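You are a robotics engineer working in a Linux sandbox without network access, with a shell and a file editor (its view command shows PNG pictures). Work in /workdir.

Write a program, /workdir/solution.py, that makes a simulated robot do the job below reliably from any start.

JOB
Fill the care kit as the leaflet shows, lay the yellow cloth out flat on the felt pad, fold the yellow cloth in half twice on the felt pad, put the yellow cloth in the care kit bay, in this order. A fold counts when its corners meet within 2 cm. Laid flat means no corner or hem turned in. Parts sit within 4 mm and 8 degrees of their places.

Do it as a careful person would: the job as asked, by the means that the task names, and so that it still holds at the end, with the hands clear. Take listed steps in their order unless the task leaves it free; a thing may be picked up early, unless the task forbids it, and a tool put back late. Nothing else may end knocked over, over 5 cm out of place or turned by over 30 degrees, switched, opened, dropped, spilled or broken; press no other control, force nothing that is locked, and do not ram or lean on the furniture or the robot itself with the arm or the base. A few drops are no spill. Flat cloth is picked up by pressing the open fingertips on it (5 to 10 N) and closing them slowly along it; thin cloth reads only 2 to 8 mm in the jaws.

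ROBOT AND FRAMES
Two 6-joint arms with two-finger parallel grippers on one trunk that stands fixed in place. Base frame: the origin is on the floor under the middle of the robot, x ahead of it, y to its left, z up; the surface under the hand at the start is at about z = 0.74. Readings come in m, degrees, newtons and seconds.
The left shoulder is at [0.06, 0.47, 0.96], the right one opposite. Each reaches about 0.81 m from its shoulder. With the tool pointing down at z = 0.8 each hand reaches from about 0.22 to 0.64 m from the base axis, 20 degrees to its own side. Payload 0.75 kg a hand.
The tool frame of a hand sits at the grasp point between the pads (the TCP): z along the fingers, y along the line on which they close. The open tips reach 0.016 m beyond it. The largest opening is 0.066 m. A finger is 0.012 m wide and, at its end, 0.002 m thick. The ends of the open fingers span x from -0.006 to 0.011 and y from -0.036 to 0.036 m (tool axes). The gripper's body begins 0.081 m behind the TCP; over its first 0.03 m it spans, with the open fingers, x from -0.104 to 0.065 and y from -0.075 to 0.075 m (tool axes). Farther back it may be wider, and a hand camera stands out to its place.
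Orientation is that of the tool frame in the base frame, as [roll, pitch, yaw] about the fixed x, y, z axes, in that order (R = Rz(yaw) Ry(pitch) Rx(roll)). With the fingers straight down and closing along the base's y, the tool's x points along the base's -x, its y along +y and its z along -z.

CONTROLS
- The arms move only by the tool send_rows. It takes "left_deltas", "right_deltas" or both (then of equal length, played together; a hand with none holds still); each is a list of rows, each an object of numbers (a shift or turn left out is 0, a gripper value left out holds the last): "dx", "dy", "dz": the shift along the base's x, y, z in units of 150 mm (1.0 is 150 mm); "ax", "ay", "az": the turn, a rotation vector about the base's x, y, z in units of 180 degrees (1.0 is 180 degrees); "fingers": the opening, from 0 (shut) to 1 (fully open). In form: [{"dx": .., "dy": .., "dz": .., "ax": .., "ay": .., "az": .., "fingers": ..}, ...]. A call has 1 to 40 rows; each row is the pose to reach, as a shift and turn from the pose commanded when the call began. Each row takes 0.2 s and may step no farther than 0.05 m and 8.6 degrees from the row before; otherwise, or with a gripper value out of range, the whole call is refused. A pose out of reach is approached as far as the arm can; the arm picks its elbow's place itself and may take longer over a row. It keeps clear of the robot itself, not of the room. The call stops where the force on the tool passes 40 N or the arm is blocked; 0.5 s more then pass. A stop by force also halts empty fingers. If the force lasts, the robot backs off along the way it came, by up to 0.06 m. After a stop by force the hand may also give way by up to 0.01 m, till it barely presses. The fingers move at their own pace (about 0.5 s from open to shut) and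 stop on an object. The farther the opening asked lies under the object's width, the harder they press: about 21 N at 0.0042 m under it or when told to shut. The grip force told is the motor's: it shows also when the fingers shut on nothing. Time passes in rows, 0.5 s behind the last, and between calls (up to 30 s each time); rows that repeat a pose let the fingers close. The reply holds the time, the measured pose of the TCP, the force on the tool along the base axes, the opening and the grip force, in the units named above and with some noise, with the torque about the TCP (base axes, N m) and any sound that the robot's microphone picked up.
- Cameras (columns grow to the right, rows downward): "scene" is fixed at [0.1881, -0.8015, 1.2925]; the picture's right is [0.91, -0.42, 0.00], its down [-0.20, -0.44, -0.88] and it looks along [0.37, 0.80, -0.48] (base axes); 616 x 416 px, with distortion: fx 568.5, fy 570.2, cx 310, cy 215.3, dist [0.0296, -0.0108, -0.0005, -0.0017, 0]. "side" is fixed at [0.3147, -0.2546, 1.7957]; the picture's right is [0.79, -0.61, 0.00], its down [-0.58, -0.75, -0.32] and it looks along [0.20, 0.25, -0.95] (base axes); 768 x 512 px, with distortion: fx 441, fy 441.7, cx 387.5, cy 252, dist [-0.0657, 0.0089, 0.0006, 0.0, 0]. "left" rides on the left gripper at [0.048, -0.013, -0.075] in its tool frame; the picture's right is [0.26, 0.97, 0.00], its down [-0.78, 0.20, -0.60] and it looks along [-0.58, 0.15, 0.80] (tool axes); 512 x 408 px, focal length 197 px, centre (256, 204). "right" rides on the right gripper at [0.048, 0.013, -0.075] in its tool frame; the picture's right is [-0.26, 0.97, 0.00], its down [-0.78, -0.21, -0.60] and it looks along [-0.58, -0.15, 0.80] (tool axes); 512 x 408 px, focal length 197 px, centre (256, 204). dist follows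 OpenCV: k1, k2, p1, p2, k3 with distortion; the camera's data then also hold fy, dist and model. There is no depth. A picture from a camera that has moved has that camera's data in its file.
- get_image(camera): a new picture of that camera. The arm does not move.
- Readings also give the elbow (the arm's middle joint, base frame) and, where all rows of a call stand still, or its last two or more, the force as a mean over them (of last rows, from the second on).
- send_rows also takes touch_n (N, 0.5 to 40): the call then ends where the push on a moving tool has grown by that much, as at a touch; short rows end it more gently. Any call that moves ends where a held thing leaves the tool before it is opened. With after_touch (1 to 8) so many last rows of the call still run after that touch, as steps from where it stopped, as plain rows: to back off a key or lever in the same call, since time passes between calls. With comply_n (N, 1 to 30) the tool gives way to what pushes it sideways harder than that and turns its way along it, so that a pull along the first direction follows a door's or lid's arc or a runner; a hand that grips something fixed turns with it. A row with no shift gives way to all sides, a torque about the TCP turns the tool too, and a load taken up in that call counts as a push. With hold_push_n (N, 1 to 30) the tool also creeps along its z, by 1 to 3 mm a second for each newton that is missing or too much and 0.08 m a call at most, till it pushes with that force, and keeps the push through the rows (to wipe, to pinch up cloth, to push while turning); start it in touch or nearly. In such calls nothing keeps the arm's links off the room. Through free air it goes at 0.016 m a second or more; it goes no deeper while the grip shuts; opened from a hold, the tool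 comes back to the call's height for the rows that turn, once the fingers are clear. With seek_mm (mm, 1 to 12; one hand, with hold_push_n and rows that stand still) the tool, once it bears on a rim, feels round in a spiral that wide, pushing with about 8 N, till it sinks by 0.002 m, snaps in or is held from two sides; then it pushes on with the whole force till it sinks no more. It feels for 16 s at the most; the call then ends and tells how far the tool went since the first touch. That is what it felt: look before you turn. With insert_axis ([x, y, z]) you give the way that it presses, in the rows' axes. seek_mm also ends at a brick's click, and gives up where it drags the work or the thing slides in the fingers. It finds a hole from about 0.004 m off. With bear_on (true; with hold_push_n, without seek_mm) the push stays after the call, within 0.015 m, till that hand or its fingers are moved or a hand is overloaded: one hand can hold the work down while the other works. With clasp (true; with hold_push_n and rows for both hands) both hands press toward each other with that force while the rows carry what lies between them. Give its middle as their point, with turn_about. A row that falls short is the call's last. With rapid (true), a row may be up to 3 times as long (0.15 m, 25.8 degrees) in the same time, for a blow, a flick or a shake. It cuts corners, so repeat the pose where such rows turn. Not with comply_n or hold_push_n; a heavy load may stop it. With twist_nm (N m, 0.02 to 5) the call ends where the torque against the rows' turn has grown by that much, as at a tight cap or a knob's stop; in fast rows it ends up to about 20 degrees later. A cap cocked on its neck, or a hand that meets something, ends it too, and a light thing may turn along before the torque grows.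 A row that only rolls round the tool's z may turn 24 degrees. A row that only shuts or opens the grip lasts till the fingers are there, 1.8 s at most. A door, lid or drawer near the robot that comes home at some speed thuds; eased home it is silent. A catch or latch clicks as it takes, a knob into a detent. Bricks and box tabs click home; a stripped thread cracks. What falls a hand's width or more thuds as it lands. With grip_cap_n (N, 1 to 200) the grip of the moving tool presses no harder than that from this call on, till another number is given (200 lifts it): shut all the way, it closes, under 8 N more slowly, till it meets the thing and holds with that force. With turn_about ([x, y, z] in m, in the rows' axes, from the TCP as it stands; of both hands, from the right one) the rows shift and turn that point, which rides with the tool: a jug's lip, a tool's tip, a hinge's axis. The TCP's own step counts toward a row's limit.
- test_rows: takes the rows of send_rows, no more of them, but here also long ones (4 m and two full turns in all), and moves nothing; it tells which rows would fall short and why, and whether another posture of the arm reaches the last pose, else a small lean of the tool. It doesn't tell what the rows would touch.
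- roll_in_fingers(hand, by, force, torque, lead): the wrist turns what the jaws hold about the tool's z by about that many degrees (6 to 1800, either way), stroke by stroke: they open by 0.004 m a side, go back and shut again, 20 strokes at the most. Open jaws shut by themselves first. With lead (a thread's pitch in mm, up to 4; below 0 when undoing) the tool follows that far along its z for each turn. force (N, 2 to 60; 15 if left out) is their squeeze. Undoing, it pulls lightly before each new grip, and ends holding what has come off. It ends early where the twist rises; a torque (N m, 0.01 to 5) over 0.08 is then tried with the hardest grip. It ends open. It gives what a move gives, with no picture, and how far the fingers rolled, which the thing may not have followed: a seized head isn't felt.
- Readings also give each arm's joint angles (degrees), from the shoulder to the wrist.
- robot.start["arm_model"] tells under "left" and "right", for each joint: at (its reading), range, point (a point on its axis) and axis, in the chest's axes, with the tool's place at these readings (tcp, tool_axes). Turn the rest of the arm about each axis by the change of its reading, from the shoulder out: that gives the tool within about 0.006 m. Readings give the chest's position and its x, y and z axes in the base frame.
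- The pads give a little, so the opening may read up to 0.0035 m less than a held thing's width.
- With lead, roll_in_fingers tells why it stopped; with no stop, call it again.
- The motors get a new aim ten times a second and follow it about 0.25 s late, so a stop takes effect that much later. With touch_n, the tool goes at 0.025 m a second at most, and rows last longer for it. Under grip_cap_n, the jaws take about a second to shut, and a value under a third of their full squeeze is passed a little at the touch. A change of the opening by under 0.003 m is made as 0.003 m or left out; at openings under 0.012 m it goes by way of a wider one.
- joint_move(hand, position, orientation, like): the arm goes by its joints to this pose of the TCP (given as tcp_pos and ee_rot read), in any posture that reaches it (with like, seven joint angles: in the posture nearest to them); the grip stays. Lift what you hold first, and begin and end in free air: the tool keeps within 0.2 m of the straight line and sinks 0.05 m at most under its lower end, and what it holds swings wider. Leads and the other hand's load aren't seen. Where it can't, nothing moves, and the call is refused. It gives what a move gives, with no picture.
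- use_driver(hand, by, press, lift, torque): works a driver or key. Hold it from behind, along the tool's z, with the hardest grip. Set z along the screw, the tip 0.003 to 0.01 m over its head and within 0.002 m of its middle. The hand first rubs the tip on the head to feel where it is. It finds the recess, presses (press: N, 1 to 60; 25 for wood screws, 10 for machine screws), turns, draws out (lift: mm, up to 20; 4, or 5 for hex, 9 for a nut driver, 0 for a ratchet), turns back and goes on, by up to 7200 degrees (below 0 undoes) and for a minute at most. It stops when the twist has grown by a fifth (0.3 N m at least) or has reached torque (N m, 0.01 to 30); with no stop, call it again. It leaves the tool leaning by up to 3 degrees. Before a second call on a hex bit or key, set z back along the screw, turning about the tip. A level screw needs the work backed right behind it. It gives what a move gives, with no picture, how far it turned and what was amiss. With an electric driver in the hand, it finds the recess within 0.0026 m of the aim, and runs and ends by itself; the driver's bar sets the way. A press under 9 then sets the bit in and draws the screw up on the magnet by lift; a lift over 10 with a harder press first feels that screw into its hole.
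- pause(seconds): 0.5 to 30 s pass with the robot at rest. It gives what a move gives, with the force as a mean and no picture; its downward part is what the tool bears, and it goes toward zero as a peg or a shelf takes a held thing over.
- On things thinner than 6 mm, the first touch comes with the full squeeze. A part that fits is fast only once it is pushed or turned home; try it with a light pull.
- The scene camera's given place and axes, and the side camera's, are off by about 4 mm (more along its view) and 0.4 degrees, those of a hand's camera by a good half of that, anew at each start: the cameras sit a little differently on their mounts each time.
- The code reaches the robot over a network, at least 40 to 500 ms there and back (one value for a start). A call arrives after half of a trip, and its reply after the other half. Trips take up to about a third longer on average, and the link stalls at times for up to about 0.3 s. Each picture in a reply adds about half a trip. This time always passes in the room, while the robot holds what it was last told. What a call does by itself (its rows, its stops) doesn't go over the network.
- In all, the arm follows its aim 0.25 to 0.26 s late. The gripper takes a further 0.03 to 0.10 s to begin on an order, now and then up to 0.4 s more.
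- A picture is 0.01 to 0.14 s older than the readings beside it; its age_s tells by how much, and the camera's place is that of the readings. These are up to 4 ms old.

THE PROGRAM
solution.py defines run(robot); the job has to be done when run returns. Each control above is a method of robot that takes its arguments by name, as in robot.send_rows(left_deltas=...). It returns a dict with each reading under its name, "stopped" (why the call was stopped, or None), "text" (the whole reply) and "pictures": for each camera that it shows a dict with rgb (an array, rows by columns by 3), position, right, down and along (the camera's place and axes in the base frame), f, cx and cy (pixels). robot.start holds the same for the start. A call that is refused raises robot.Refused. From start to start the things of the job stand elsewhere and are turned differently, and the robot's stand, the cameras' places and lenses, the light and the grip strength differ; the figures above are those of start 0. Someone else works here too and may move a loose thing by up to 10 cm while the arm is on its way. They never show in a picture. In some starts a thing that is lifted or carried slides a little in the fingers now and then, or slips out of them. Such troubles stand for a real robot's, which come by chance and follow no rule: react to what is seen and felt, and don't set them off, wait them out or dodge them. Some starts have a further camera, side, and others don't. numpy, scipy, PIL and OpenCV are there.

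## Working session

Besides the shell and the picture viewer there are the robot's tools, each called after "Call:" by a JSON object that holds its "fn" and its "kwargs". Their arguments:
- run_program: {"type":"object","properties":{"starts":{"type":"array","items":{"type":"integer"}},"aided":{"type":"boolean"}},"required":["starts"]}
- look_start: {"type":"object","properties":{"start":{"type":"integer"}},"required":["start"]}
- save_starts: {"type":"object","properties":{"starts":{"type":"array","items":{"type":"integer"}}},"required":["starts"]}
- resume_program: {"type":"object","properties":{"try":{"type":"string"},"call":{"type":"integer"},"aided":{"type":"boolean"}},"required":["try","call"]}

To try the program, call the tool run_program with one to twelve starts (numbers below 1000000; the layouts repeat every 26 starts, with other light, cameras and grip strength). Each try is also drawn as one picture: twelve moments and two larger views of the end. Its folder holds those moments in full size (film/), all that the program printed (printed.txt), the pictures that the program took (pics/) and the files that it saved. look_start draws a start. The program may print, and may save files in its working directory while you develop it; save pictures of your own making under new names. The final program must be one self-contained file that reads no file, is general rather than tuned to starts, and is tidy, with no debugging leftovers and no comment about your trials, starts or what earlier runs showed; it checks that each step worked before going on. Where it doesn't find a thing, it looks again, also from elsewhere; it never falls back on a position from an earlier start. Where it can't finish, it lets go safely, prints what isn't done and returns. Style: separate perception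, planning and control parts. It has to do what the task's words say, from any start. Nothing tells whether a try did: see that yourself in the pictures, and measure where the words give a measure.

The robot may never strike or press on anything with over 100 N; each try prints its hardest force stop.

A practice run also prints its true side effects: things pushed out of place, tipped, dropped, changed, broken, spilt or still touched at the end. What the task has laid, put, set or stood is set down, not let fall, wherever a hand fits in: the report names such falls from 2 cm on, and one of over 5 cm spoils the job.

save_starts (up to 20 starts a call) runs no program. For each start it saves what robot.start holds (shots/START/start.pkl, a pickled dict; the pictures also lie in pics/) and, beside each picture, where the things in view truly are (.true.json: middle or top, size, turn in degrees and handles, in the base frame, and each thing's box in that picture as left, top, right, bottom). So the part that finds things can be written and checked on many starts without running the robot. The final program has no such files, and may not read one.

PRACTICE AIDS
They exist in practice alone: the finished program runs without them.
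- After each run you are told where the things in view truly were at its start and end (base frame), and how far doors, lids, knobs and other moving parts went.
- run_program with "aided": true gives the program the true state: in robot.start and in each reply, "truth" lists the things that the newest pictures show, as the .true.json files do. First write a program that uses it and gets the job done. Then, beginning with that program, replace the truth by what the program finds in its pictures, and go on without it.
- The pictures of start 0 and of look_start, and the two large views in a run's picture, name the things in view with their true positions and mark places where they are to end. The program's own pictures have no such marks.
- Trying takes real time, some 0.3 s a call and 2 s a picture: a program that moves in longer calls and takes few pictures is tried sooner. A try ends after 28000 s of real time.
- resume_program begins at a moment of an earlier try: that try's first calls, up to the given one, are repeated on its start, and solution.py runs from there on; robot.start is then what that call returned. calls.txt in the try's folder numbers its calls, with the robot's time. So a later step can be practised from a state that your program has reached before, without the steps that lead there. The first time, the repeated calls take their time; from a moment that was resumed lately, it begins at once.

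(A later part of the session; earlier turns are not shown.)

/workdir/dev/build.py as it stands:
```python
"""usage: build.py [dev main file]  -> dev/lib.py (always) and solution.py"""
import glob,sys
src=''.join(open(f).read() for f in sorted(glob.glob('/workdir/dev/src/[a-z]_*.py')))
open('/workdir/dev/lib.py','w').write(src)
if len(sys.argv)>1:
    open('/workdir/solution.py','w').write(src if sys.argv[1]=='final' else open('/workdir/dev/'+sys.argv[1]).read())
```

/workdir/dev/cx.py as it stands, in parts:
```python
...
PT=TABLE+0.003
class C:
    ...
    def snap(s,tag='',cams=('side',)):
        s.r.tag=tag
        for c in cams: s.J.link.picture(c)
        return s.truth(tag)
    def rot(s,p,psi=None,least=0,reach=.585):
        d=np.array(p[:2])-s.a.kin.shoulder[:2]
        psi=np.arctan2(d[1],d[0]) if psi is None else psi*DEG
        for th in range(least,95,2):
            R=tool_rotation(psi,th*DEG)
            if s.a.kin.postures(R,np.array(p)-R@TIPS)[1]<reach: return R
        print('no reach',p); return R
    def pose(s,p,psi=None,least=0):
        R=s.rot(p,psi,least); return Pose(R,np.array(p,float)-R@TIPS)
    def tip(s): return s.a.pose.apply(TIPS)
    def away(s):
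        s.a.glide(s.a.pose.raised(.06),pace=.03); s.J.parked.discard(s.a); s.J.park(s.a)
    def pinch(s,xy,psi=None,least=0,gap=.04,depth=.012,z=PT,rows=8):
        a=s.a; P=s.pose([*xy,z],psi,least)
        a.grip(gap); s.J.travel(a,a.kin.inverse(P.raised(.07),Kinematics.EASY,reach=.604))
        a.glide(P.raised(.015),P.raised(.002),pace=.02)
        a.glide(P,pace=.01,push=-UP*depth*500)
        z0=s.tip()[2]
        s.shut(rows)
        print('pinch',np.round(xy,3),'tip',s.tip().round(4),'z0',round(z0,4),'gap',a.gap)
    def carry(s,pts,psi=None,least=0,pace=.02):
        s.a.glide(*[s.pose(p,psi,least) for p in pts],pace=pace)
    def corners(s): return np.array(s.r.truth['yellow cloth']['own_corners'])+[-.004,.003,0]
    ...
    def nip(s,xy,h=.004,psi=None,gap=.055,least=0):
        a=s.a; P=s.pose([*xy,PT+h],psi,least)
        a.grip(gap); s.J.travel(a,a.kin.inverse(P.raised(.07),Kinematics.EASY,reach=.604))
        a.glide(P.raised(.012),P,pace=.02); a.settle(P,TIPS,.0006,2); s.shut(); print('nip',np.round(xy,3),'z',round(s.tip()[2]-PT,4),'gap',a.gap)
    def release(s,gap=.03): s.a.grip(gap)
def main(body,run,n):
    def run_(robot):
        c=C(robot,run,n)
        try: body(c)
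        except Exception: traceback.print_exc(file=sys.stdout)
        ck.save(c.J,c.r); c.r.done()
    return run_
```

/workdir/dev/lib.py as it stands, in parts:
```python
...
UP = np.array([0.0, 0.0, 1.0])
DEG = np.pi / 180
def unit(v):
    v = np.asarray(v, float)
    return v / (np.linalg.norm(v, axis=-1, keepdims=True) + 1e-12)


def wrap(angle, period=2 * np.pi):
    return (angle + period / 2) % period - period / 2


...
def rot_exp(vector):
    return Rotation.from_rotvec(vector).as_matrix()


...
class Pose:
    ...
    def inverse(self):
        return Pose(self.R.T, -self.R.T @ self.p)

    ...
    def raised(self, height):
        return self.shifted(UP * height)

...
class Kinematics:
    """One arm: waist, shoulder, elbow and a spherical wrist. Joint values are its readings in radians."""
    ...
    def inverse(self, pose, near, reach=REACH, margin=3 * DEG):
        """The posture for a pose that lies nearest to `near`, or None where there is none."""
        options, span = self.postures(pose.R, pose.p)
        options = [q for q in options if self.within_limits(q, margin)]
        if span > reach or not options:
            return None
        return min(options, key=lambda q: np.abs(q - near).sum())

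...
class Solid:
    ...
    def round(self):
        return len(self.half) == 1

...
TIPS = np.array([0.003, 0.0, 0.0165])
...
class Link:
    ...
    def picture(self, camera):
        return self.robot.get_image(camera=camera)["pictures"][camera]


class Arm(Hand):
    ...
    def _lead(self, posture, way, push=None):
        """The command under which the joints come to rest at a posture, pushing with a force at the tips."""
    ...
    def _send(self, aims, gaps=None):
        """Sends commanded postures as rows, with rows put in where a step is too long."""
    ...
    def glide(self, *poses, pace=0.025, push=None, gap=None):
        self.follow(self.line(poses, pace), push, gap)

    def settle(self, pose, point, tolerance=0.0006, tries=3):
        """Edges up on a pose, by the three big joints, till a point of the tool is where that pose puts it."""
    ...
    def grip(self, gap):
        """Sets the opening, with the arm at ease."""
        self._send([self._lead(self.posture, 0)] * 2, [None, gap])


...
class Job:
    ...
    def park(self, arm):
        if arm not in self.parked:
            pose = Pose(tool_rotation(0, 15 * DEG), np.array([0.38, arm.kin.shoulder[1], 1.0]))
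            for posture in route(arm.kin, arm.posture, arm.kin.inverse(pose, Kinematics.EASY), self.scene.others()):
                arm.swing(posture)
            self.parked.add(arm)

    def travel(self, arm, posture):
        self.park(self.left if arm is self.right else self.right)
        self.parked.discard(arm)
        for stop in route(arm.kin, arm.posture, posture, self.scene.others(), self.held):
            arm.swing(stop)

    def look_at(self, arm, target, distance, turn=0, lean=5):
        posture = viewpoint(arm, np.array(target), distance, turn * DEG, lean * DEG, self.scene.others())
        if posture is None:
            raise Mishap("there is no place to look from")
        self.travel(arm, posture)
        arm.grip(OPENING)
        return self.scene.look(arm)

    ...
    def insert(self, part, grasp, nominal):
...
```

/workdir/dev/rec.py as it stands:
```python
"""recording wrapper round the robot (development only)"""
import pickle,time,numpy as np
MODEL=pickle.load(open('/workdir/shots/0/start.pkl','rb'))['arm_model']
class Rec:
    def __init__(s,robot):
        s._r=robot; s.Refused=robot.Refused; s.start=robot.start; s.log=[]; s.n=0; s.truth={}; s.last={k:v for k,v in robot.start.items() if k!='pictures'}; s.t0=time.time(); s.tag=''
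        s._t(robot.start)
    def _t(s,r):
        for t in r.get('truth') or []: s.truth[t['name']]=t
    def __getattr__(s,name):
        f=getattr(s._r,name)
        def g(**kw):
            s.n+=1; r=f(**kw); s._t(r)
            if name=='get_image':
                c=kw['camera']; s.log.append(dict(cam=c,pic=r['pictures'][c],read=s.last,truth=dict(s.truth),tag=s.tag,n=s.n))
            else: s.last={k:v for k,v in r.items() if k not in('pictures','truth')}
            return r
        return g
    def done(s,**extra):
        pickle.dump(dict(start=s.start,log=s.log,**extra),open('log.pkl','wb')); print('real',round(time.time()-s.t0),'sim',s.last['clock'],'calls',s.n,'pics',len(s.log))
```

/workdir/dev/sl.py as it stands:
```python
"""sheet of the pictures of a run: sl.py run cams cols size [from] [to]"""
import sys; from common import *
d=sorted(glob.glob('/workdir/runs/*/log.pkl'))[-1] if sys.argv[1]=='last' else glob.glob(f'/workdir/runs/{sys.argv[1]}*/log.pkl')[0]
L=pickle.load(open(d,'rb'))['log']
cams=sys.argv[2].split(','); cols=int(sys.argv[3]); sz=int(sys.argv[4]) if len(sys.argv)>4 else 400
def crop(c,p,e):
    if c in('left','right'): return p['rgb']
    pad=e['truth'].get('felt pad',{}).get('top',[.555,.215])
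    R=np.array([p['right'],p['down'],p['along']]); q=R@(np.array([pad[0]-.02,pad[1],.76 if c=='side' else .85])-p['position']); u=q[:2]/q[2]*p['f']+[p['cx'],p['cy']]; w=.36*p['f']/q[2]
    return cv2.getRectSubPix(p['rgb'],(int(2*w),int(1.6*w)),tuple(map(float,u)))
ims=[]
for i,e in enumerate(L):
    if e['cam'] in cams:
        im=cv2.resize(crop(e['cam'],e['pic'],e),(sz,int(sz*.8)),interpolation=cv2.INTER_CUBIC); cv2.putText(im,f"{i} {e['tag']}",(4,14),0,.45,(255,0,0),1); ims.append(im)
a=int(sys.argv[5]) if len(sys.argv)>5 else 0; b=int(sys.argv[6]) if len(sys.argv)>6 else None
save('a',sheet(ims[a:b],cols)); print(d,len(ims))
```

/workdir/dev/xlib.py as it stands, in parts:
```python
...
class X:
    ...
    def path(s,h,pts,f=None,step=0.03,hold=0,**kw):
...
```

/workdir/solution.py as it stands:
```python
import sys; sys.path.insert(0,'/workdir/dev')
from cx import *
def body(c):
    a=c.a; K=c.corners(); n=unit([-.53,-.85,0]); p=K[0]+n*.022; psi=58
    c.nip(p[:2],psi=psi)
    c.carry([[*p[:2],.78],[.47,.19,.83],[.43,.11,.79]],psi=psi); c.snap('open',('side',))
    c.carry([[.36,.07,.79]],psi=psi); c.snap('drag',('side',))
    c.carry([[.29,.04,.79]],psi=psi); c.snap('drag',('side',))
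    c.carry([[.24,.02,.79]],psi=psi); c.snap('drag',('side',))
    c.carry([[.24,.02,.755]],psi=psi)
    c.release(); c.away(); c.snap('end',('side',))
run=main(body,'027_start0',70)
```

View /workdir/view/a.png

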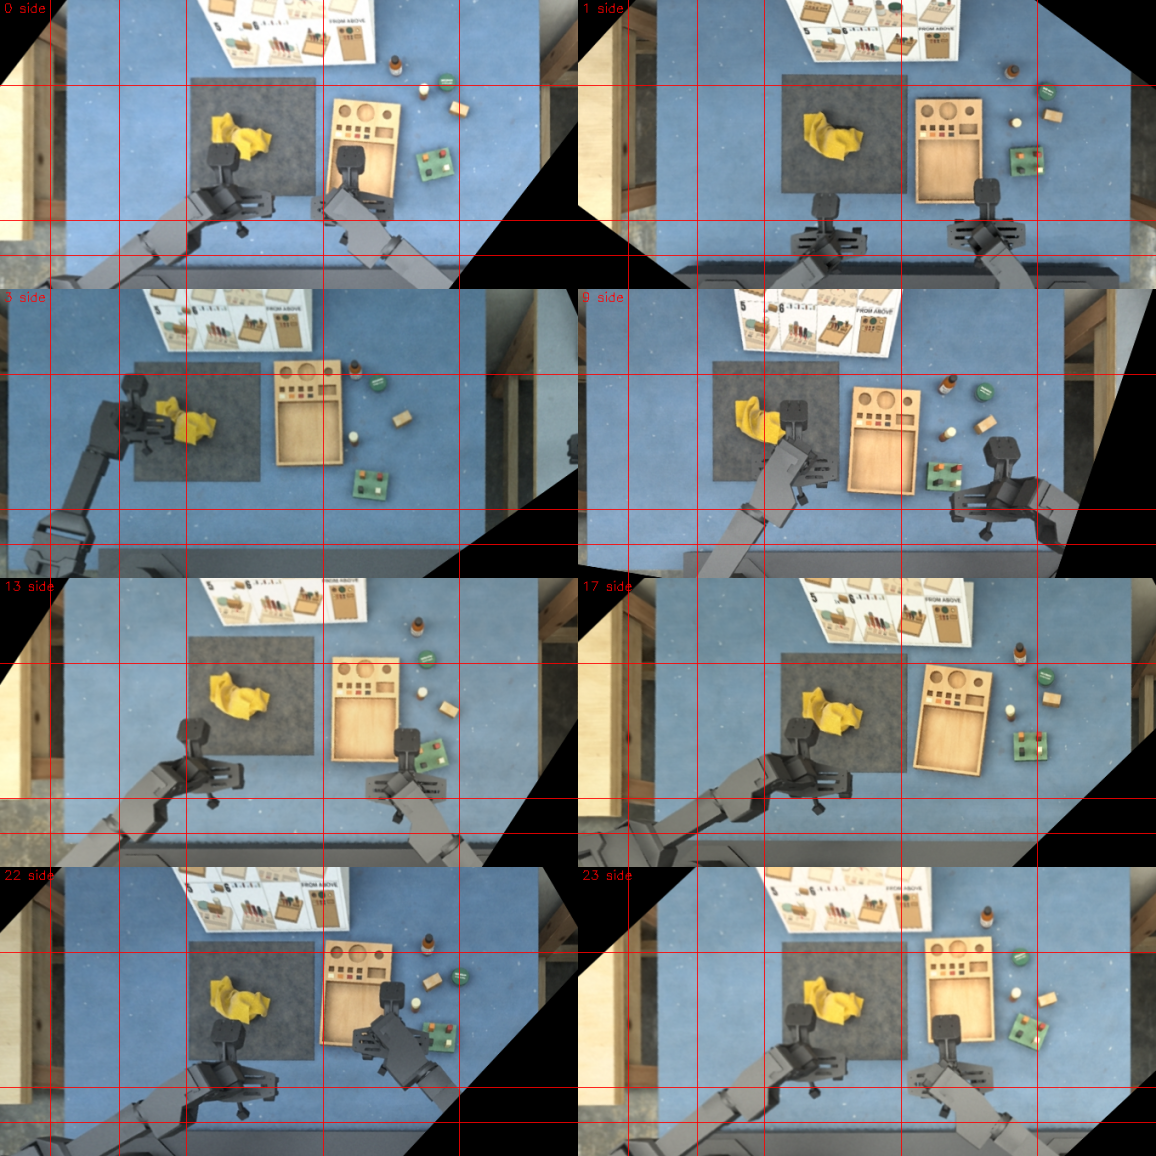

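```bash
cd /workdir; cat > dev/m_c1.py <<'E'
import sys; sys.path.insert(0,'/workdir/dev')
from cx import *
def pull(c,i,goal,h=.012,inset=.022,press=True):
    c.J.link.picture('side'); K=c.corners(); n=unit((unit(K[i-1]-K[i])+unit(K[(i+1)%4]-K[i]))*[1,1,0]); p=K[i]+n*inset
    az=np.arctan2(*(p[:2]-c.a.kin.shoulder[:2])[::-1]); psi=np.degrees(az+wrap(np.arctan2(n[1],n[0])-az,np.pi))
    if press: c.pinch(p[:2],psi=psi,gap=.05,depth=.008)
    else: c.nip(p[:2],psi=psi)
    g=np.r_[goal,0]+n*inset
    c.carry([[*p[:2],PT+h],[*g[:2],PT+h],[*g[:2],PT+.004]],psi=psi,pace=.015); c.snap('held',('side',))
    c.release(.05); c.away(); c.snap('end',('side',))
def body(c):
    pull(c,2,[.672,.345],inset=.03)
    K=c.corners()
    u=unit((K[0]-K[2])*[1,1,0]); mid=K[2]+u*.194; n=np.cross(UP,u)
    for i in (0,3,1):
        K=c.corners(); goal=mid+u*.197 if i==0 else mid+n*.197*np.sign((K[i]-mid)@n)
        print('goal',goal); pull(c,i,goal[:2],inset=.03)
run=main(body,'033_start0',90)
E
python dev/build.py m_c1.py
```

```text
(no output)
```

Call:
{"fn": "resume_program", "kwargs": {"try": "033_start0", "call": 90, "aided": true}}

```text
start 0: the program ran to its end; ended at 216 s after 49 calls; force stops 0; side effects: none; picture: runs/034_start0/film.png
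truly, at the start (base frame, m): care kit tray middle [0.501, -0.112, 0.753], turned -95.0 degrees; small oil bottle middle [0.746, -0.207, 0.783], turned -114.0 degrees; beeswax tin middle [0.707, -0.355, 0.752], turned -89.0 degrees; round wax dauber middle [0.672, -0.287, 0.776], turned -94.0 degrees; cork rubbing block middle [0.628, -0.389, 0.756], turned -110.0 degrees; cream filler stick middle [0.456, -0.35, 0.774], turned -77.0 degrees; orange filler stick middle [0.485, -0.291, 0.774], turned -77.0 degrees; red filler stick middle [0.496, -0.34, 0.774], turned -77.0 degrees; black filler stick middle [0.444, -0.301, 0.774], turned -77.0 degrees; yellow cloth middle [0.54, 0.24, 0.763], its own corners [[0.505, 0.229, 0.744], [0.56, 0.159, 0.744], [0.48, 0.21, 0.769], [0.612, 0.332, 0.748]], 20% lying open; felt pad top [0.555, 0.215, 0.743], turned -90.0 degrees; care kit bay top [0.448, -0.107, 0.746], turned -95.0 degrees; wax stick block middle [0.47, -0.32, 0.749], turned -77.0 degrees
truly, at the end (base frame, m): care kit tray middle [0.501, -0.112, 0.753], turned -95.0 degrees; small oil bottle middle [0.746, -0.207, 0.783], turned -114.0 degrees; beeswax tin middle [0.707, -0.355, 0.752], turned -89.0 degrees; round wax dauber middle [0.672, -0.287, 0.776], turned -94.0 degrees; cork rubbing block middle [0.628, -0.389, 0.756], turned -110.0 degrees; cream filler stick middle [0.456, -0.35, 0.774], turned -77.0 degrees; orange filler stick middle [0.485, -0.291, 0.774], turned -77.0 degrees; red filler stick middle [0.496, -0.34, 0.774], turned -77.0 degrees; black filler stick middle [0.444, -0.301, 0.774], turned -77.0 degrees; yellow cloth middle [0.506, 0.216, 0.748], its own corners [[0.362, 0.132, 0.778], [0.411, 0.371, 0.765], [0.653, 0.318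, 0.753], [0.614, 0.113, 0.767]], 80% lying open; felt pad top [0.555, 0.215, 0.743], turned -90.0 degrees; care kit bay top [0.448, -0.107, 0.746], turned -95.0 degrees; wax stick block middle [0.47, -0.32, 0.749], turned -77.0 degrees
pinch [0.506 0.189] tip [0.5061 0.1888 0.7442] z0 0.7445 gap 0.0024
held [[391, 113, 781], [414, 361, 744], [671, 334, 777], [639, 156, 754]] top 0.781 open 0.78
end [[391, 112, 781], [414, 361, 744], [673, 337, 769], [639, 156, 754]] top 0.781 open 0.79
goal [0.36336334 0.09614096 0.769     ]
pinch [0.407 0.137] tip [0.4105 0.1345 0.7453] z0 0.7452 gap 0.0078
held [[382, 106, 788], [398, 342, 744], [655, 321, 767], [608, 139, 758]] top 0.788 open 0.74
end [[351, 143, 753], [398, 342, 744], [655, 321, 767], [608, 139, 759]] top 0.767 open 0.74
goal [0.64021923 0.06501515 0.769     ]
pinch [0.586 0.166] tip [0.5882 0.1666 0.7447] z0 0.7448 gap 0.0022
held [[407, 105, 785], [439, 310, 744], [702, 237, 753], [643, 64, 767]] top 0.785 open 0.77
end [[406, 99, 785], [439, 310, 744], [703, 241, 756], [645, 65, 769]] top 0.785 open 0.77
goal [0.39448915 0.37299685 0.769     ]
pinch [0.452 0.288] tip [0.4552 0.2884 0.7441] z0 0.744 gap 0.0026
held [[361, 133, 778], [402, 364, 763], [653, 318, 753], [614, 113, 767]] top 0.779 open 0.8
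end [[362, 132, 778], [411, 371, 765], [653, 318, 753], [614, 113, 767]] top 0.779 open 0.8
checkpoint  call 139
real 188 sim 216.0 calls 139 pics 12
```

```bash
cd /workdir/dev; python sl.py last side 4 380
```

```text
/workdir/runs/034_start0/log.pkl 12
```

View /workdir/view/a.png

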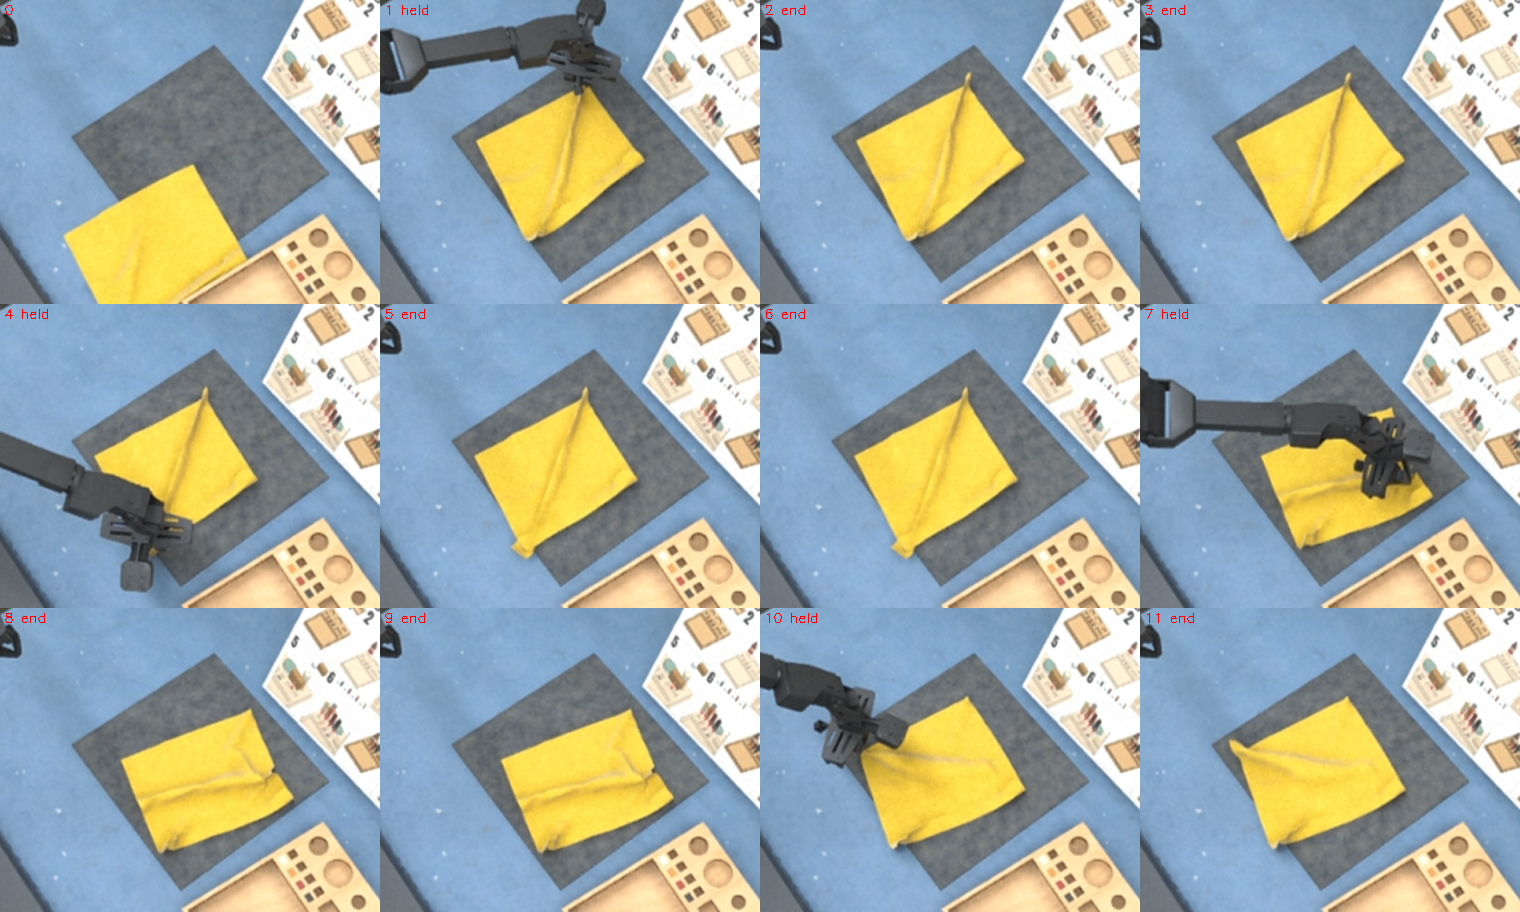

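```bash
cd /workdir; python - <<'E'
s=open('/workdir/dev/cx.py').read()
s=s.replace("    def release(s","""    def slide(s,pts,push=3,gap=0.,psi=None,pace=.012):
        a=s.a; P=[s.pose([*p[:2],PT],psi) for p in pts]
        a.grip(gap); s.J.travel(a,a.kin.inverse(P[0].raised(.06),Kinematics.EASY,reach=.604))
        a.glide(P[0].raised(.015),P[0].raised(.002),pace=.02)
        a.glide(*P,pace=pace,push=-UP*push); e=s.tip(); a.glide(a.pose.raised(.01),a.pose.raised(.05)); print('slid to',e.round(3),np.round(pts[-1][:2],3))
    def release(s""")
open('/workdir/dev/cx.py','w').write(s)
E
cat > dev/m_c1.py <<'E'
import sys; sys.path.insert(0,'/workdir/dev')
from cx import *
def pull(c,i,d,inset=.03):
    K=c.corners(); n=unit((unit(K[i-1]-K[i])+unit(K[(i+1)%4]-K[i]))*[1,1,0]); p=K[i]+n*inset
    c.slide([p,p-n*d]); c.J.parked.discard(c.a); c.J.park(c.a); c.snap(f'{i}',('side',))
def body(c):
    for i,d in ((2,.06),(0,.04),(3,.05),(1,.04),(2,.03),(0,.02)): pull(c,i,d)
    c.J.look_at(c.a,[.55,.22,.745],.33,0,10)
run=main(body,'034_start0',139)
E
python dev/build.py m_c1.py
```

```text
(no output)
```

Call:
{"fn": "resume_program", "kwargs": {"try": "034_start0", "call": 139, "aided": true}}

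```text
start 0: the program ran to its end; ended at 282 s after 46 calls; force stops 0; side effects: none; picture: runs/035_start0/film.png
truly, at the start (base frame, m): care kit tray middle [0.501, -0.112, 0.753], turned -95.0 degrees; small oil bottle middle [0.746, -0.207, 0.783], turned -114.0 degrees; beeswax tin middle [0.707, -0.355, 0.752], turned -89.0 degrees; round wax dauber middle [0.672, -0.287, 0.776], turned -94.0 degrees; cork rubbing block middle [0.628, -0.389, 0.756], turned -110.0 degrees; cream filler stick middle [0.456, -0.35, 0.774], turned -77.0 degrees; orange filler stick middle [0.485, -0.291, 0.774], turned -77.0 degrees; red filler stick middle [0.496, -0.34, 0.774], turned -77.0 degrees; black filler stick middle [0.444, -0.301, 0.774], turned -77.0 degrees; yellow cloth middle [0.54, 0.24, 0.763], its own corners [[0.505, 0.229, 0.744], [0.56, 0.159, 0.744], [0.48, 0.21, 0.769], [0.612, 0.332, 0.748]], 20% lying open; felt pad top [0.555, 0.215, 0.743], turned -90.0 degrees; care kit bay top [0.448, -0.107, 0.746], turned -95.0 degrees; wax stick block middle [0.47, -0.32, 0.749], turned -77.0 degrees
truly, at the end (base frame, m): care kit tray middle [0.501, -0.112, 0.753], turned -95.0 degrees; small oil bottle middle [0.746, -0.207, 0.783], turned -114.0 degrees; beeswax tin middle [0.707, -0.355, 0.752], turned -89.0 degrees; round wax dauber middle [0.672, -0.287, 0.776], turned -94.0 degrees; cork rubbing block middle [0.628, -0.389, 0.756], turned -110.0 degrees; cream filler stick middle [0.456, -0.35, 0.774], turned -77.0 degrees; orange filler stick middle [0.485, -0.291, 0.774], turned -77.0 degrees; red filler stick middle [0.496, -0.34, 0.774], turned -77.0 degrees; black filler stick middle [0.444, -0.301, 0.774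], turned -77.0 degrees; yellow cloth middle [0.535, 0.237, 0.746], its own corners [[0.398, 0.118, 0.764], [0.422, 0.388, 0.744], [0.691, 0.35, 0.751], [0.648, 0.15, 0.764]], 87% lying open; felt pad top [0.555, 0.215, 0.743], turned -90.0 degrees; care kit bay top [0.448, -0.107, 0.746], turned -95.0 degrees; wax stick block middle [0.47, -0.32, 0.749], turned -77.0 degrees; leaflet middle [0.859, 0.066, 0.873], turned -88.0 degrees
slid to [0.673 0.335 0.745] [0.674 0.338]
2 [[400, 163, 786], [433, 390, 744], [703, 346, 748], [640, 141, 768]] top 0.786 open 0.83
slid to [0.393 0.165 0.745] [0.388 0.16 ]
0 [[377, 122, 778], [416, 379, 744], [677, 335, 758], [632, 145, 762]] top 0.779 open 0.83
slid to [0.644 0.139 0.746] [0.641 0.133]
3 [[416, 113, 781], [432, 360, 744], [702, 319, 752], [663, 114, 765]] top 0.781 open 0.87
slid to [0.422 0.368 0.744] [0.422 0.371]
1 [[395, 129, 780], [408, 388, 744], [680, 349, 751], [643, 140, 767]] top 0.78 open 0.89
slid to [0.677 0.35  0.744] [0.676 0.352]
2 [[406, 140, 781], [425, 392, 744], [698, 355, 748], [648, 143, 770]] top 0.781 open 0.87
slid to [0.414 0.154 0.745] [0.409 0.15 ]
0 [[398, 118, 764], [422, 388, 744], [691, 350, 751], [648, 150, 764]] top 0.769 open 0.87
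checkpoint  call 185
real 81 sim 281.5 calls 185 pics 7
```

```bash
cd /workdir/dev; python sl.py last side,left 4 380
```

```text
/workdir/runs/035_start0/log.pkl 7
```

View /workdir/view/a.png

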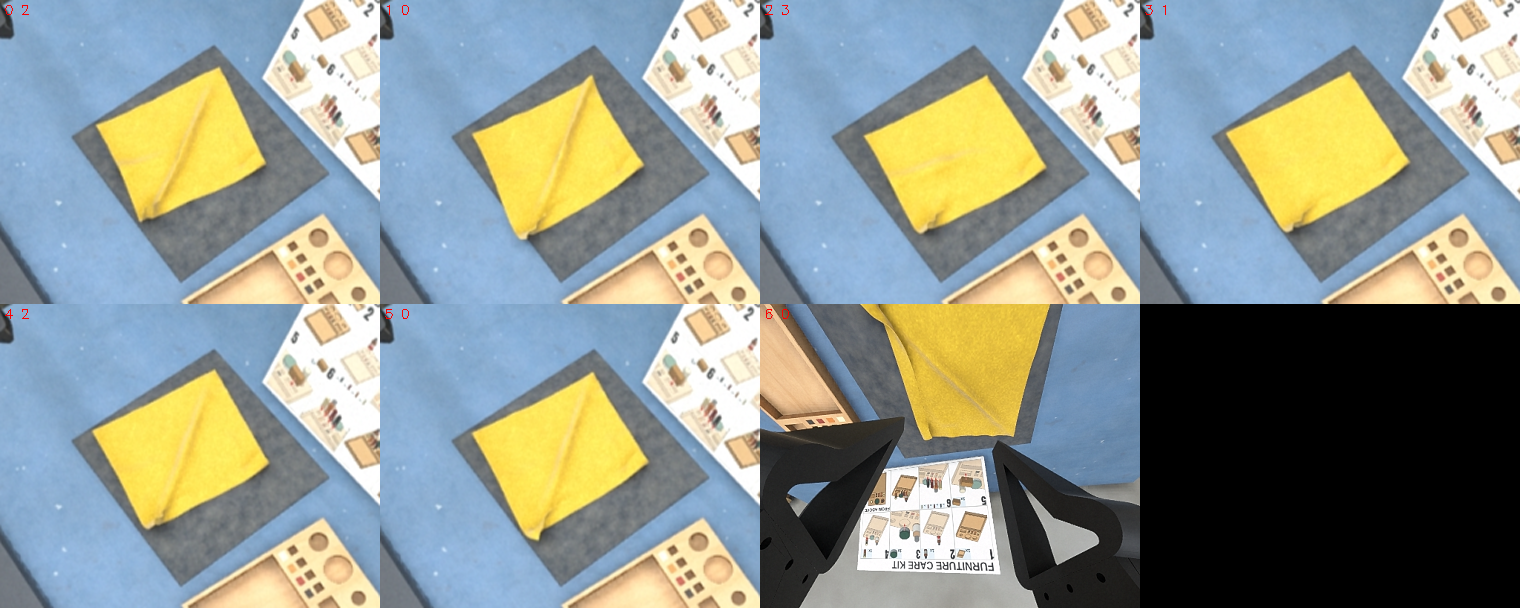

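```bash
cd /workdir; cat > dev/m_c1.py <<'E'
import sys; sys.path.insert(0,'/workdir/dev')
from cx import *
def body(c):
    for t,v in (([.42,.14,.75],(.16,0,10)),([.62,.15,.75],(.16,0,30)),([.45,.14,.75],(.2,60,20)),([.52,.2,.75],(.3,-40,0))):
        c.J.look_at(c.a,t,*v)
run=main(body,'035_start0',185)
E
python dev/build.py m_c1.py
```

```text
(no output)
```

Call:
{"fn": "resume_program", "kwargs": {"try": "035_start0", "call": 185, "aided": true}}

```text
start 0: the program ran to its end; ended at 294 s after 13 calls; force stops 0; side effects: none; picture: runs/036_start0/film.png
truly, at the start (base frame, m): care kit tray middle [0.501, -0.112, 0.753], turned -95.0 degrees; small oil bottle middle [0.746, -0.207, 0.783], turned -114.0 degrees; beeswax tin middle [0.707, -0.355, 0.752], turned -89.0 degrees; round wax dauber middle [0.672, -0.287, 0.776], turned -94.0 degrees; cork rubbing block middle [0.628, -0.389, 0.756], turned -110.0 degrees; cream filler stick middle [0.456, -0.35, 0.774], turned -77.0 degrees; orange filler stick middle [0.485, -0.291, 0.774], turned -77.0 degrees; red filler stick middle [0.496, -0.34, 0.774], turned -77.0 degrees; black filler stick middle [0.444, -0.301, 0.774], turned -77.0 degrees; yellow cloth middle [0.54, 0.24, 0.763], its own corners [[0.505, 0.229, 0.744], [0.56, 0.159, 0.744], [0.48, 0.21, 0.769], [0.612, 0.332, 0.748]], 20% lying open; felt pad top [0.555, 0.215, 0.743], turned -90.0 degrees; care kit bay top [0.448, -0.107, 0.746], turned -95.0 degrees; wax stick block middle [0.47, -0.32, 0.749], turned -77.0 degrees
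truly, at the end (base frame, m): care kit tray middle [0.501, -0.112, 0.753], turned -95.0 degrees; small oil bottle middle [0.746, -0.207, 0.783], turned -114.0 degrees; beeswax tin middle [0.707, -0.355, 0.752], turned -89.0 degrees; round wax dauber middle [0.672, -0.287, 0.776], turned -94.0 degrees; cork rubbing block middle [0.628, -0.389, 0.756], turned -110.0 degrees; cream filler stick middle [0.456, -0.35, 0.774], turned -77.0 degrees; orange filler stick middle [0.485, -0.291, 0.774], turned -77.0 degrees; red filler stick middle [0.496, -0.34, 0.774], turned -77.0 degrees; black filler stick middle [0.444, -0.301, 0.774], turned -77.0 degrees; yellow cloth middle [0.535, 0.237, 0.746], its own corners [[0.398, 0.118, 0.764], [0.422, 0.388, 0.744], [0.691, 0.35, 0.751], [0.648, 0.15, 0.764]], 87% lying open; felt pad top [0.555, 0.215, 0.743], turned -90.0 degrees; care kit bay top [0.448, -0.107, 0.746], turned -95.0 degrees; wax stick block middle [0.47, -0.32, 0.749], turned -77.0 degrees; leaflet middle [0.859, 0.066, 0.873], turned -88.0 degrees
checkpoint  call 198
real 12 sim 294.4 calls 198 pics 4
```

```bash
cd /workdir/dev; python sl.py last side,left 2 560
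```

```text
/workdir/runs/036_start0/log.pkl 4
```

View /workdir/view/a.png

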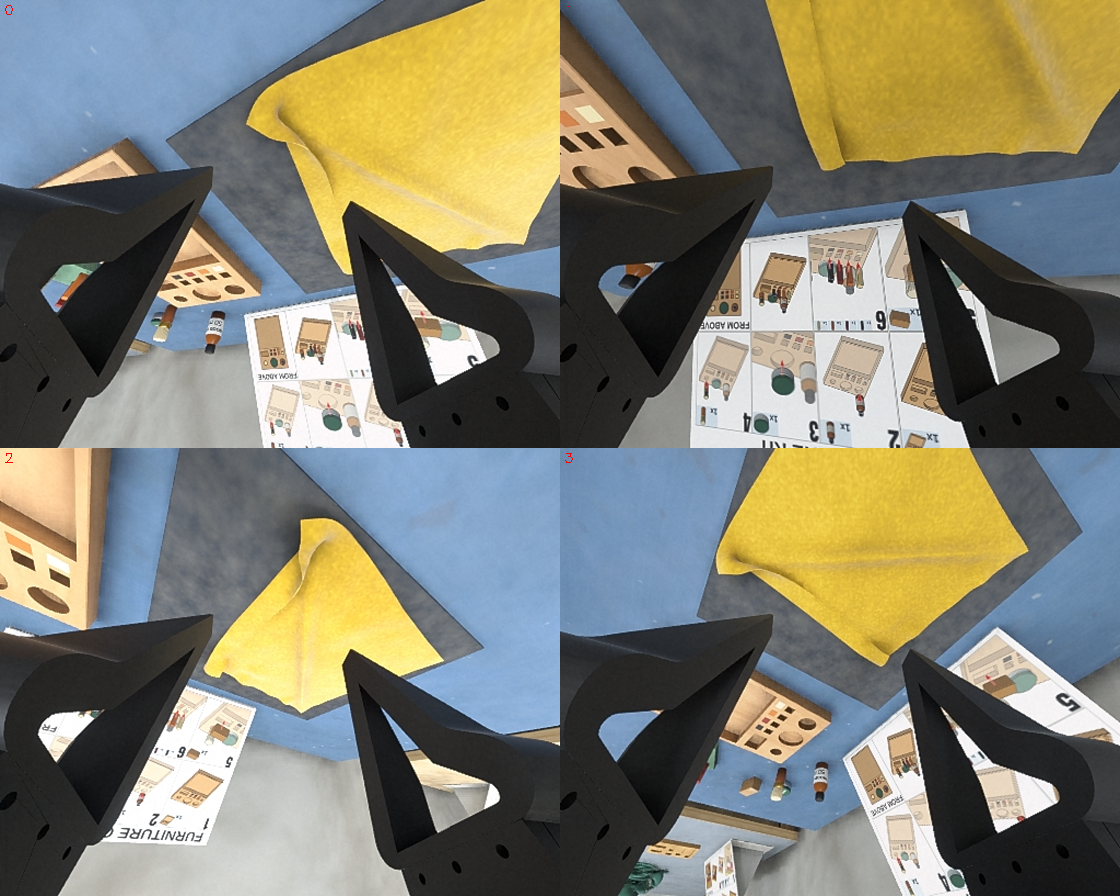

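```bash
cd /workdir; python - <<'E'
s=open('/workdir/dev/cx.py').read()
s=s.replace("    def release(s","""    def sweep(s,pts,h=.004,gap=0.,psi=None,pace=.012):
        a=s.a; P=[s.pose([*p[:2],PT+h],psi) for p in pts]
        a.grip(gap); s.J.travel(a,a.kin.inverse(P[0].raised(.06),Kinematics.EASY,reach=.604))
        a.glide(P[0].raised(.015),P[0],pace=.02); z=s.tip()[2]
        a.glide(*P[1:],pace=pace); print('swept z',round(z-PT,4),round(s.tip()[2]-PT,4)); a.glide(a.pose.raised(.01),a.pose.raised(.05))
    def park(s): s.J.parked.discard(s.a); s.J.park(s.a)
    def release(s""")
open('/workdir/dev/cx.py','w').write(s)
E
cat > dev/m_c1.py <<'E'
import sys; sys.path.insert(0,'/workdir/dev')
from cx import *
def body(c):
    for x,h in ((.60,.010),(.50,.010),(.43,.008)):
        c.sweep([[x,.21],[x-.01,.09]],h,gap=.05,psi=-90); c.park(); c.snap(f'{x} {h}')
        c.J.look_at(c.a,[.5,.15,.75],.22,40,20)
run=main(body,'035_start0',185)
E
python dev/build.py m_c1.py
```

```text
(no output)
```

Call:
{"fn": "resume_program", "kwargs": {"try": "035_start0", "call": 185, "aided": true}}

```text
start 0: the program ran to its end; ended at 327 s after 31 calls; force stops 0; side effects: none; picture: runs/037_start0/film.png
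truly, at the start (base frame, m): care kit tray middle [0.501, -0.112, 0.753], turned -95.0 degrees; small oil bottle middle [0.746, -0.207, 0.783], turned -114.0 degrees; beeswax tin middle [0.707, -0.355, 0.752], turned -89.0 degrees; round wax dauber middle [0.672, -0.287, 0.776], turned -94.0 degrees; cork rubbing block middle [0.628, -0.389, 0.756], turned -110.0 degrees; cream filler stick middle [0.456, -0.35, 0.774], turned -77.0 degrees; orange filler stick middle [0.485, -0.291, 0.774], turned -77.0 degrees; red filler stick middle [0.496, -0.34, 0.774], turned -77.0 degrees; black filler stick middle [0.444, -0.301, 0.774], turned -77.0 degrees; yellow cloth middle [0.54, 0.24, 0.763], its own corners [[0.505, 0.229, 0.744], [0.56, 0.159, 0.744], [0.48, 0.21, 0.769], [0.612, 0.332, 0.748]], 20% lying open; felt pad top [0.555, 0.215, 0.743], turned -90.0 degrees; care kit bay top [0.448, -0.107, 0.746], turned -95.0 degrees; wax stick block middle [0.47, -0.32, 0.749], turned -77.0 degrees
truly, at the end (base frame, m): care kit tray middle [0.501, -0.112, 0.753], turned -95.0 degrees; small oil bottle middle [0.746, -0.207, 0.783], turned -114.0 degrees; beeswax tin middle [0.707, -0.355, 0.752], turned -89.0 degrees; round wax dauber middle [0.672, -0.287, 0.776], turned -94.0 degrees; cork rubbing block middle [0.628, -0.389, 0.756], turned -110.0 degrees; cream filler stick middle [0.456, -0.35, 0.774], turned -77.0 degrees; orange filler stick middle [0.485, -0.291, 0.774], turned -77.0 degrees; red filler stick middle [0.496, -0.34, 0.774], turned -77.0 degrees; black filler stick middle [0.444, -0.301, 0.774], turned -77.0 degrees; yellow cloth middle [0.535, 0.233, 0.745], its own corners [[0.381, 0.113, 0.744], [0.422, 0.388, 0.744], [0.691, 0.35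, 0.751], [0.643, 0.083, 0.747]], 97% lying open; felt pad top [0.555, 0.215, 0.743], turned -90.0 degrees; care kit bay top [0.448, -0.107, 0.746], turned -95.0 degrees; wax stick block middle [0.47, -0.32, 0.749], turned -77.0 degrees; leaflet middle [0.859, 0.066, 0.873], turned -88.0 degrees
swept z 0.0107 0.0093
0.6 0.01 [[381, 113, 744], [422, 388, 744], [691, 350, 751], [643, 83, 747]] top 0.758 open 0.97
swept z 0.0079 0.0104
0.5 0.01 [[381, 113, 744], [422, 388, 744], [691, 350, 751], [643, 83, 747]] top 0.758 open 0.97
swept z 0.0085 0.006
0.43 0.008 [[381, 113, 744], [422, 388, 744], [691, 350, 751], [643, 83, 747]] top 0.758 open 0.97
checkpoint  call 216
real 46 sim 327.4 calls 216 pics 6
```

```bash
cd /workdir/dev; python sl.py last side,left 4 380
```

```text
/workdir/runs/037_start0/log.pkl 6
```

View /workdir/view/a.png

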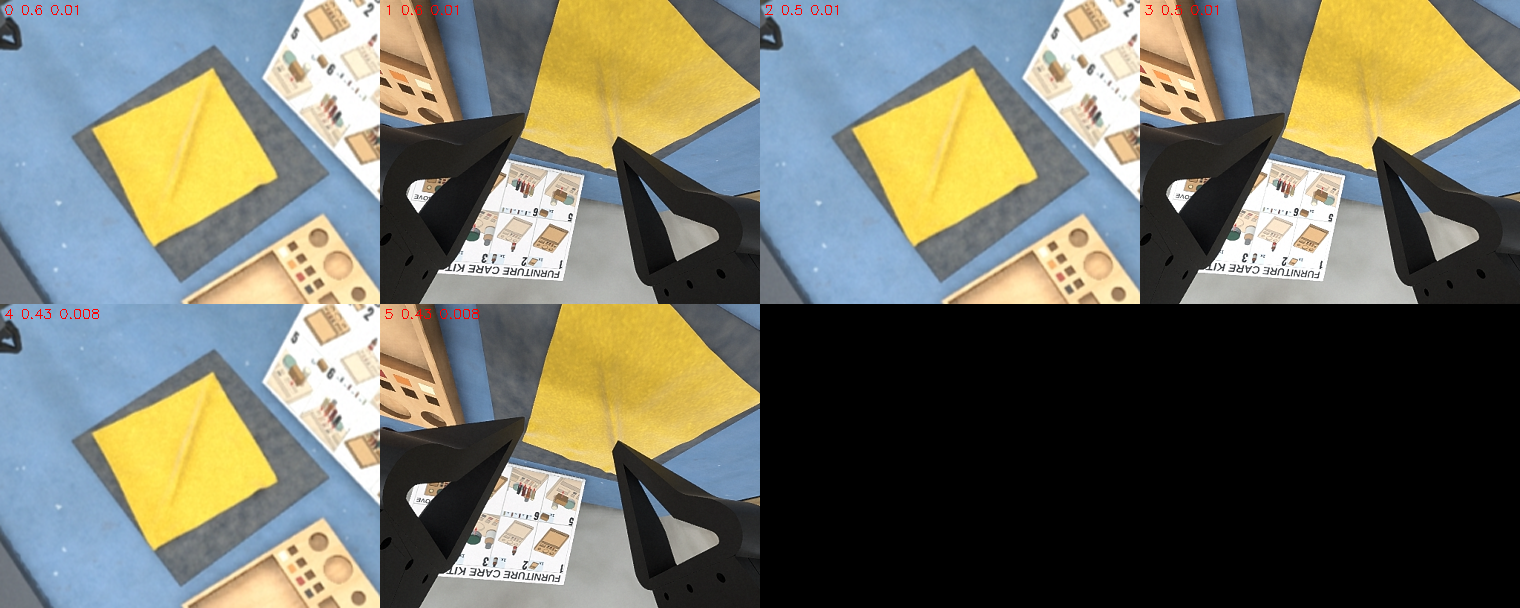

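```bash
cd /workdir; python - <<'E'
s=open('/workdir/dev/cx.py').read()
s=s.replace("    def release(s","""    def head(s,p,d,period=np.pi):
        az=np.arctan2(*(np.array(p[:2])-s.a.kin.shoulder[:2])[::-1]); return np.degrees(az+wrap(np.arctan2(d[1],d[0])-az,period))
    def scoop(s,hem,inward,bite=.02,gap=.04,push=4,roll=1.3,layers=1):
        a=s.a; psi=s.head(hem,np.cross(inward,UP)); inner=np.r_[hem[:2],PT]+inward*bite
        def P(g):
            p=inner-inward*g/2; R=rot_exp(np.cross(inward,UP)*roll*DEG)@s.rot(inner,psi); return Pose(R,p-R@TIPS)
        a.grip(gap); s.J.travel(a,a.kin.inverse(P(gap).raised(.06),Kinematics.EASY,reach=.604))
        a.glide(P(gap).raised(.02),P(gap).raised(.004),pace=.02); a.settle(P(gap).raised(.004),TIPS,.001,1)
        a.glide(P(gap),pace=.01,push=-UP*push); z0=s.tip()[2]
        for k in range(4):
            gs=np.linspace(a.gap,0,max(1,int(a.gap/.005))+1)[1:]; q=a.posture
            qs=[a.kin.inverse(P(g),q,reach=.604) for g in gs]
            try: a._send([a._lead(t,np.sign(qs[-1]-q),-UP*push) for t in qs+qs[-1:]],list(gs)+[0]); break
            except Interrupted: print(' int',a.gap)
        print('scoop z0',round(z0-PT,4),'gap',a.gap,((s.tip()-inner)*1000).round(1)); return psi
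    def release(s""")
open('/workdir/dev/cx.py','w').write(s)
E
cat > dev/m_c1.py <<'E'
import sys; sys.path.insert(0,'/workdir/dev')
from cx import *
def body(c):
    K=c.corners(); K[:,2]=PT; a=(K[1]+K[2])/2; b=(K[0]+K[3])/2; d=unit(b-a)
    psi=c.scoop(a,d); a=a+d*.02; b=b-d*.02
    c.carry([a+UP*.03+d*.01],psi); c.snap('up',('side','left'))
    c.carry([a+d*.06+UP*.09,(a+b)/2+UP*.115],psi); c.snap('top',('side','left'))
    c.carry([b-d*.06+UP*.08],psi); c.snap('3/4',('side',))
    c.carry([b+UP*.015],psi); c.snap('down',('side','left'))
    c.release(.04); c.away(); c.snap('end'); c.J.look_at(c.a,[.5,.15,.75],.25,0,10)
run=main(body,'037_start0',216)
E
python dev/build.py m_c1.py
```

```text
(no output)
```

Call:
{"fn": "resume_program", "kwargs": {"try": "037_start0", "call": 216, "aided": true}}

```text
start 0: the program ran to its end; ended at 354 s after 25 calls; force stops 0; side effects: none; picture: runs/038_start0/film.png
truly, at the start (base frame, m): care kit tray middle [0.501, -0.112, 0.753], turned -95.0 degrees; small oil bottle middle [0.746, -0.207, 0.783], turned -114.0 degrees; beeswax tin middle [0.707, -0.355, 0.752], turned -89.0 degrees; round wax dauber middle [0.672, -0.287, 0.776], turned -94.0 degrees; cork rubbing block middle [0.628, -0.389, 0.756], turned -110.0 degrees; cream filler stick middle [0.456, -0.35, 0.774], turned -77.0 degrees; orange filler stick middle [0.485, -0.291, 0.774], turned -77.0 degrees; red filler stick middle [0.496, -0.34, 0.774], turned -77.0 degrees; black filler stick middle [0.444, -0.301, 0.774], turned -77.0 degrees; yellow cloth middle [0.54, 0.24, 0.763], its own corners [[0.505, 0.229, 0.744], [0.56, 0.159, 0.744], [0.48, 0.21, 0.769], [0.612, 0.332, 0.748]], 20% lying open; felt pad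 top [0.555, 0.215, 0.743], turned -90.0 degrees; care kit bay top [0.448, -0.107, 0.746], turned -95.0 degrees; wax stick block middle [0.47, -0.32, 0.749], turned -77.0 degrees
truly, at the end (base frame, m): care kit tray middle [0.501, -0.112, 0.753], turned -95.0 degrees; small oil bottle middle [0.746, -0.207, 0.783], turned -114.0 degrees; beeswax tin middle [0.707, -0.355, 0.752], turned -89.0 degrees; round wax dauber middle [0.672, -0.287, 0.776], turned -94.0 degrees; cork rubbing block middle [0.628, -0.389, 0.756], turned -110.0 degrees; cream filler stick middle [0.456, -0.35, 0.774], turned -77.0 degrees; orange filler stick middle [0.485, -0.291, 0.774], turned -77.0 degrees; red filler stick middle [0.496, -0.34, 0.774], turned -77.0 degrees; black filler stick middle [0.444, -0.301, 0.774], turned -77.0 degrees; yellow cloth middle [0.535, 0.234, 0.745], its own corners [[0.382, 0.114, 0.744], [0.421, 0.388, 0.744], [0.691, 0.35, 0.751], [0.643, 0.083, 0.747]], 96% lying open; felt pad top [0.555, 0.215, 0.743], turned -90.0 degrees; care kit bay top [0.448, -0.107, 0.746], turned -95.0 degrees; wax stick block middle [0.47, -0.32, 0.749], turned -77.0 degrees; leaflet middle [0.859, 0.066, 0.873], turned -88.0 degrees
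scoop z0 -0.002 gap 0.0 [1.4 0.5 0.4]
up [[382, 114, 744], [421, 388, 744], [691, 350, 751], [643, 83, 747]] top 0.757 open 0.96
top [[382, 114, 744], [421, 388, 744], [691, 350, 751], [643, 83, 747]] top 0.757 open 0.96
3/4 [[382, 114, 744], [421, 388, 744], [691, 350, 751], [643, 83, 747]] top 0.757 open 0.96
down [[382, 114, 744], [421, 388, 744], [691, 350, 751], [643, 83, 747]] top 0.757 open 0.96
end [[382, 114, 744], [421, 388, 744], [691, 350, 751], [643, 83, 747]] top 0.757 open 0.96
checkpoint  call 241
real 32 sim 353.6 calls 241 pics 9
```

```bash
cd /workdir/dev; python sl.py last side,left 5 320
```

```text
/workdir/runs/038_start0/log.pkl 9
```

View /workdir/view/a.png

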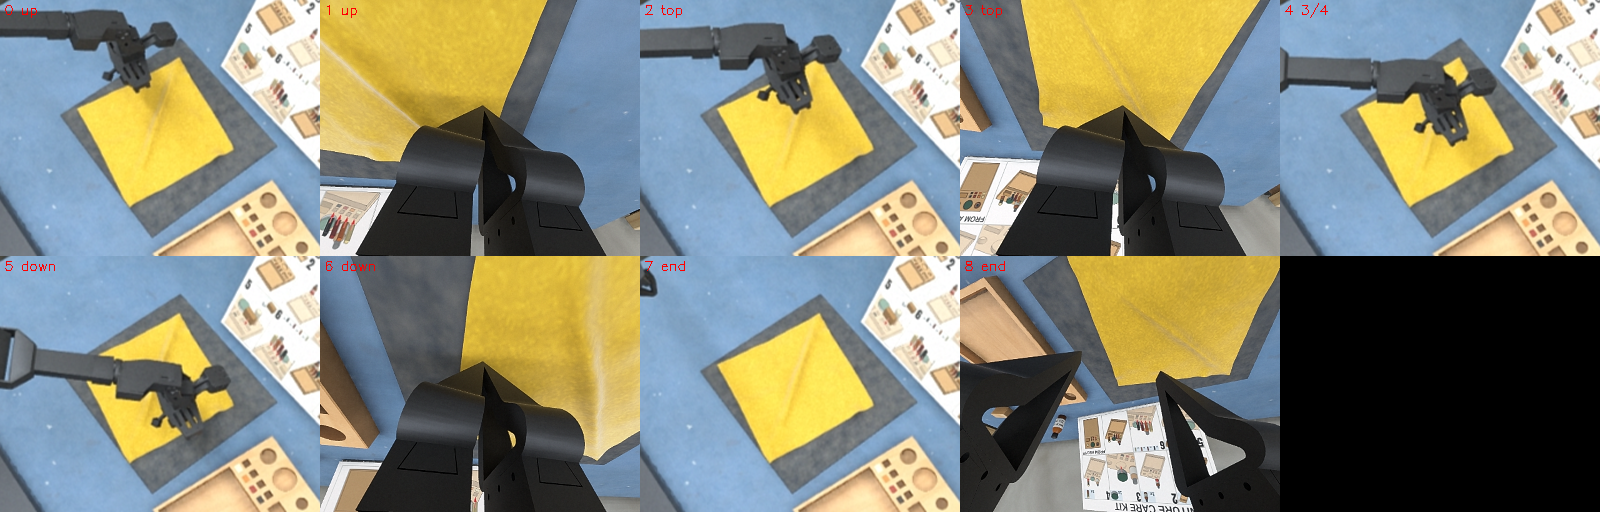

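```bash
cd /workdir; cat > dev/m_c1.py <<'E'
import sys; sys.path.insert(0,'/workdir/dev')
from cx import *
def body(c):
    K=c.corners(); K[:,2]=PT; a=(K[1]+K[2])/2; b=(K[0]+K[3])/2; d=unit(b-a)
    psi=c.scoop(a,d,bite=.05,gap=.048,roll=0,push=6)
    if c.a.gap==0: return
    a=a+d*.05; b=b-d*.04
    c.carry([a+UP*.03+d*.005],psi); c.snap('up',('side','left'))
    c.carry([a+d*.05+UP*.08,(a+b)/2+UP*.095],psi); c.snap('top',('side','left'))
    c.carry([b-d*.04+UP*.06],psi); c.snap('3/4',('side',))
    c.carry([b+UP*.015],psi); c.snap('down',('side','left'))
    c.release(.04); c.away(); c.snap('end'); c.J.look_at(c.a,[.5,.15,.75],.25,0,10)
run=main(body,'037_start0',216)
E
python dev/build.py m_c1.py
```

```text
(no output)
```

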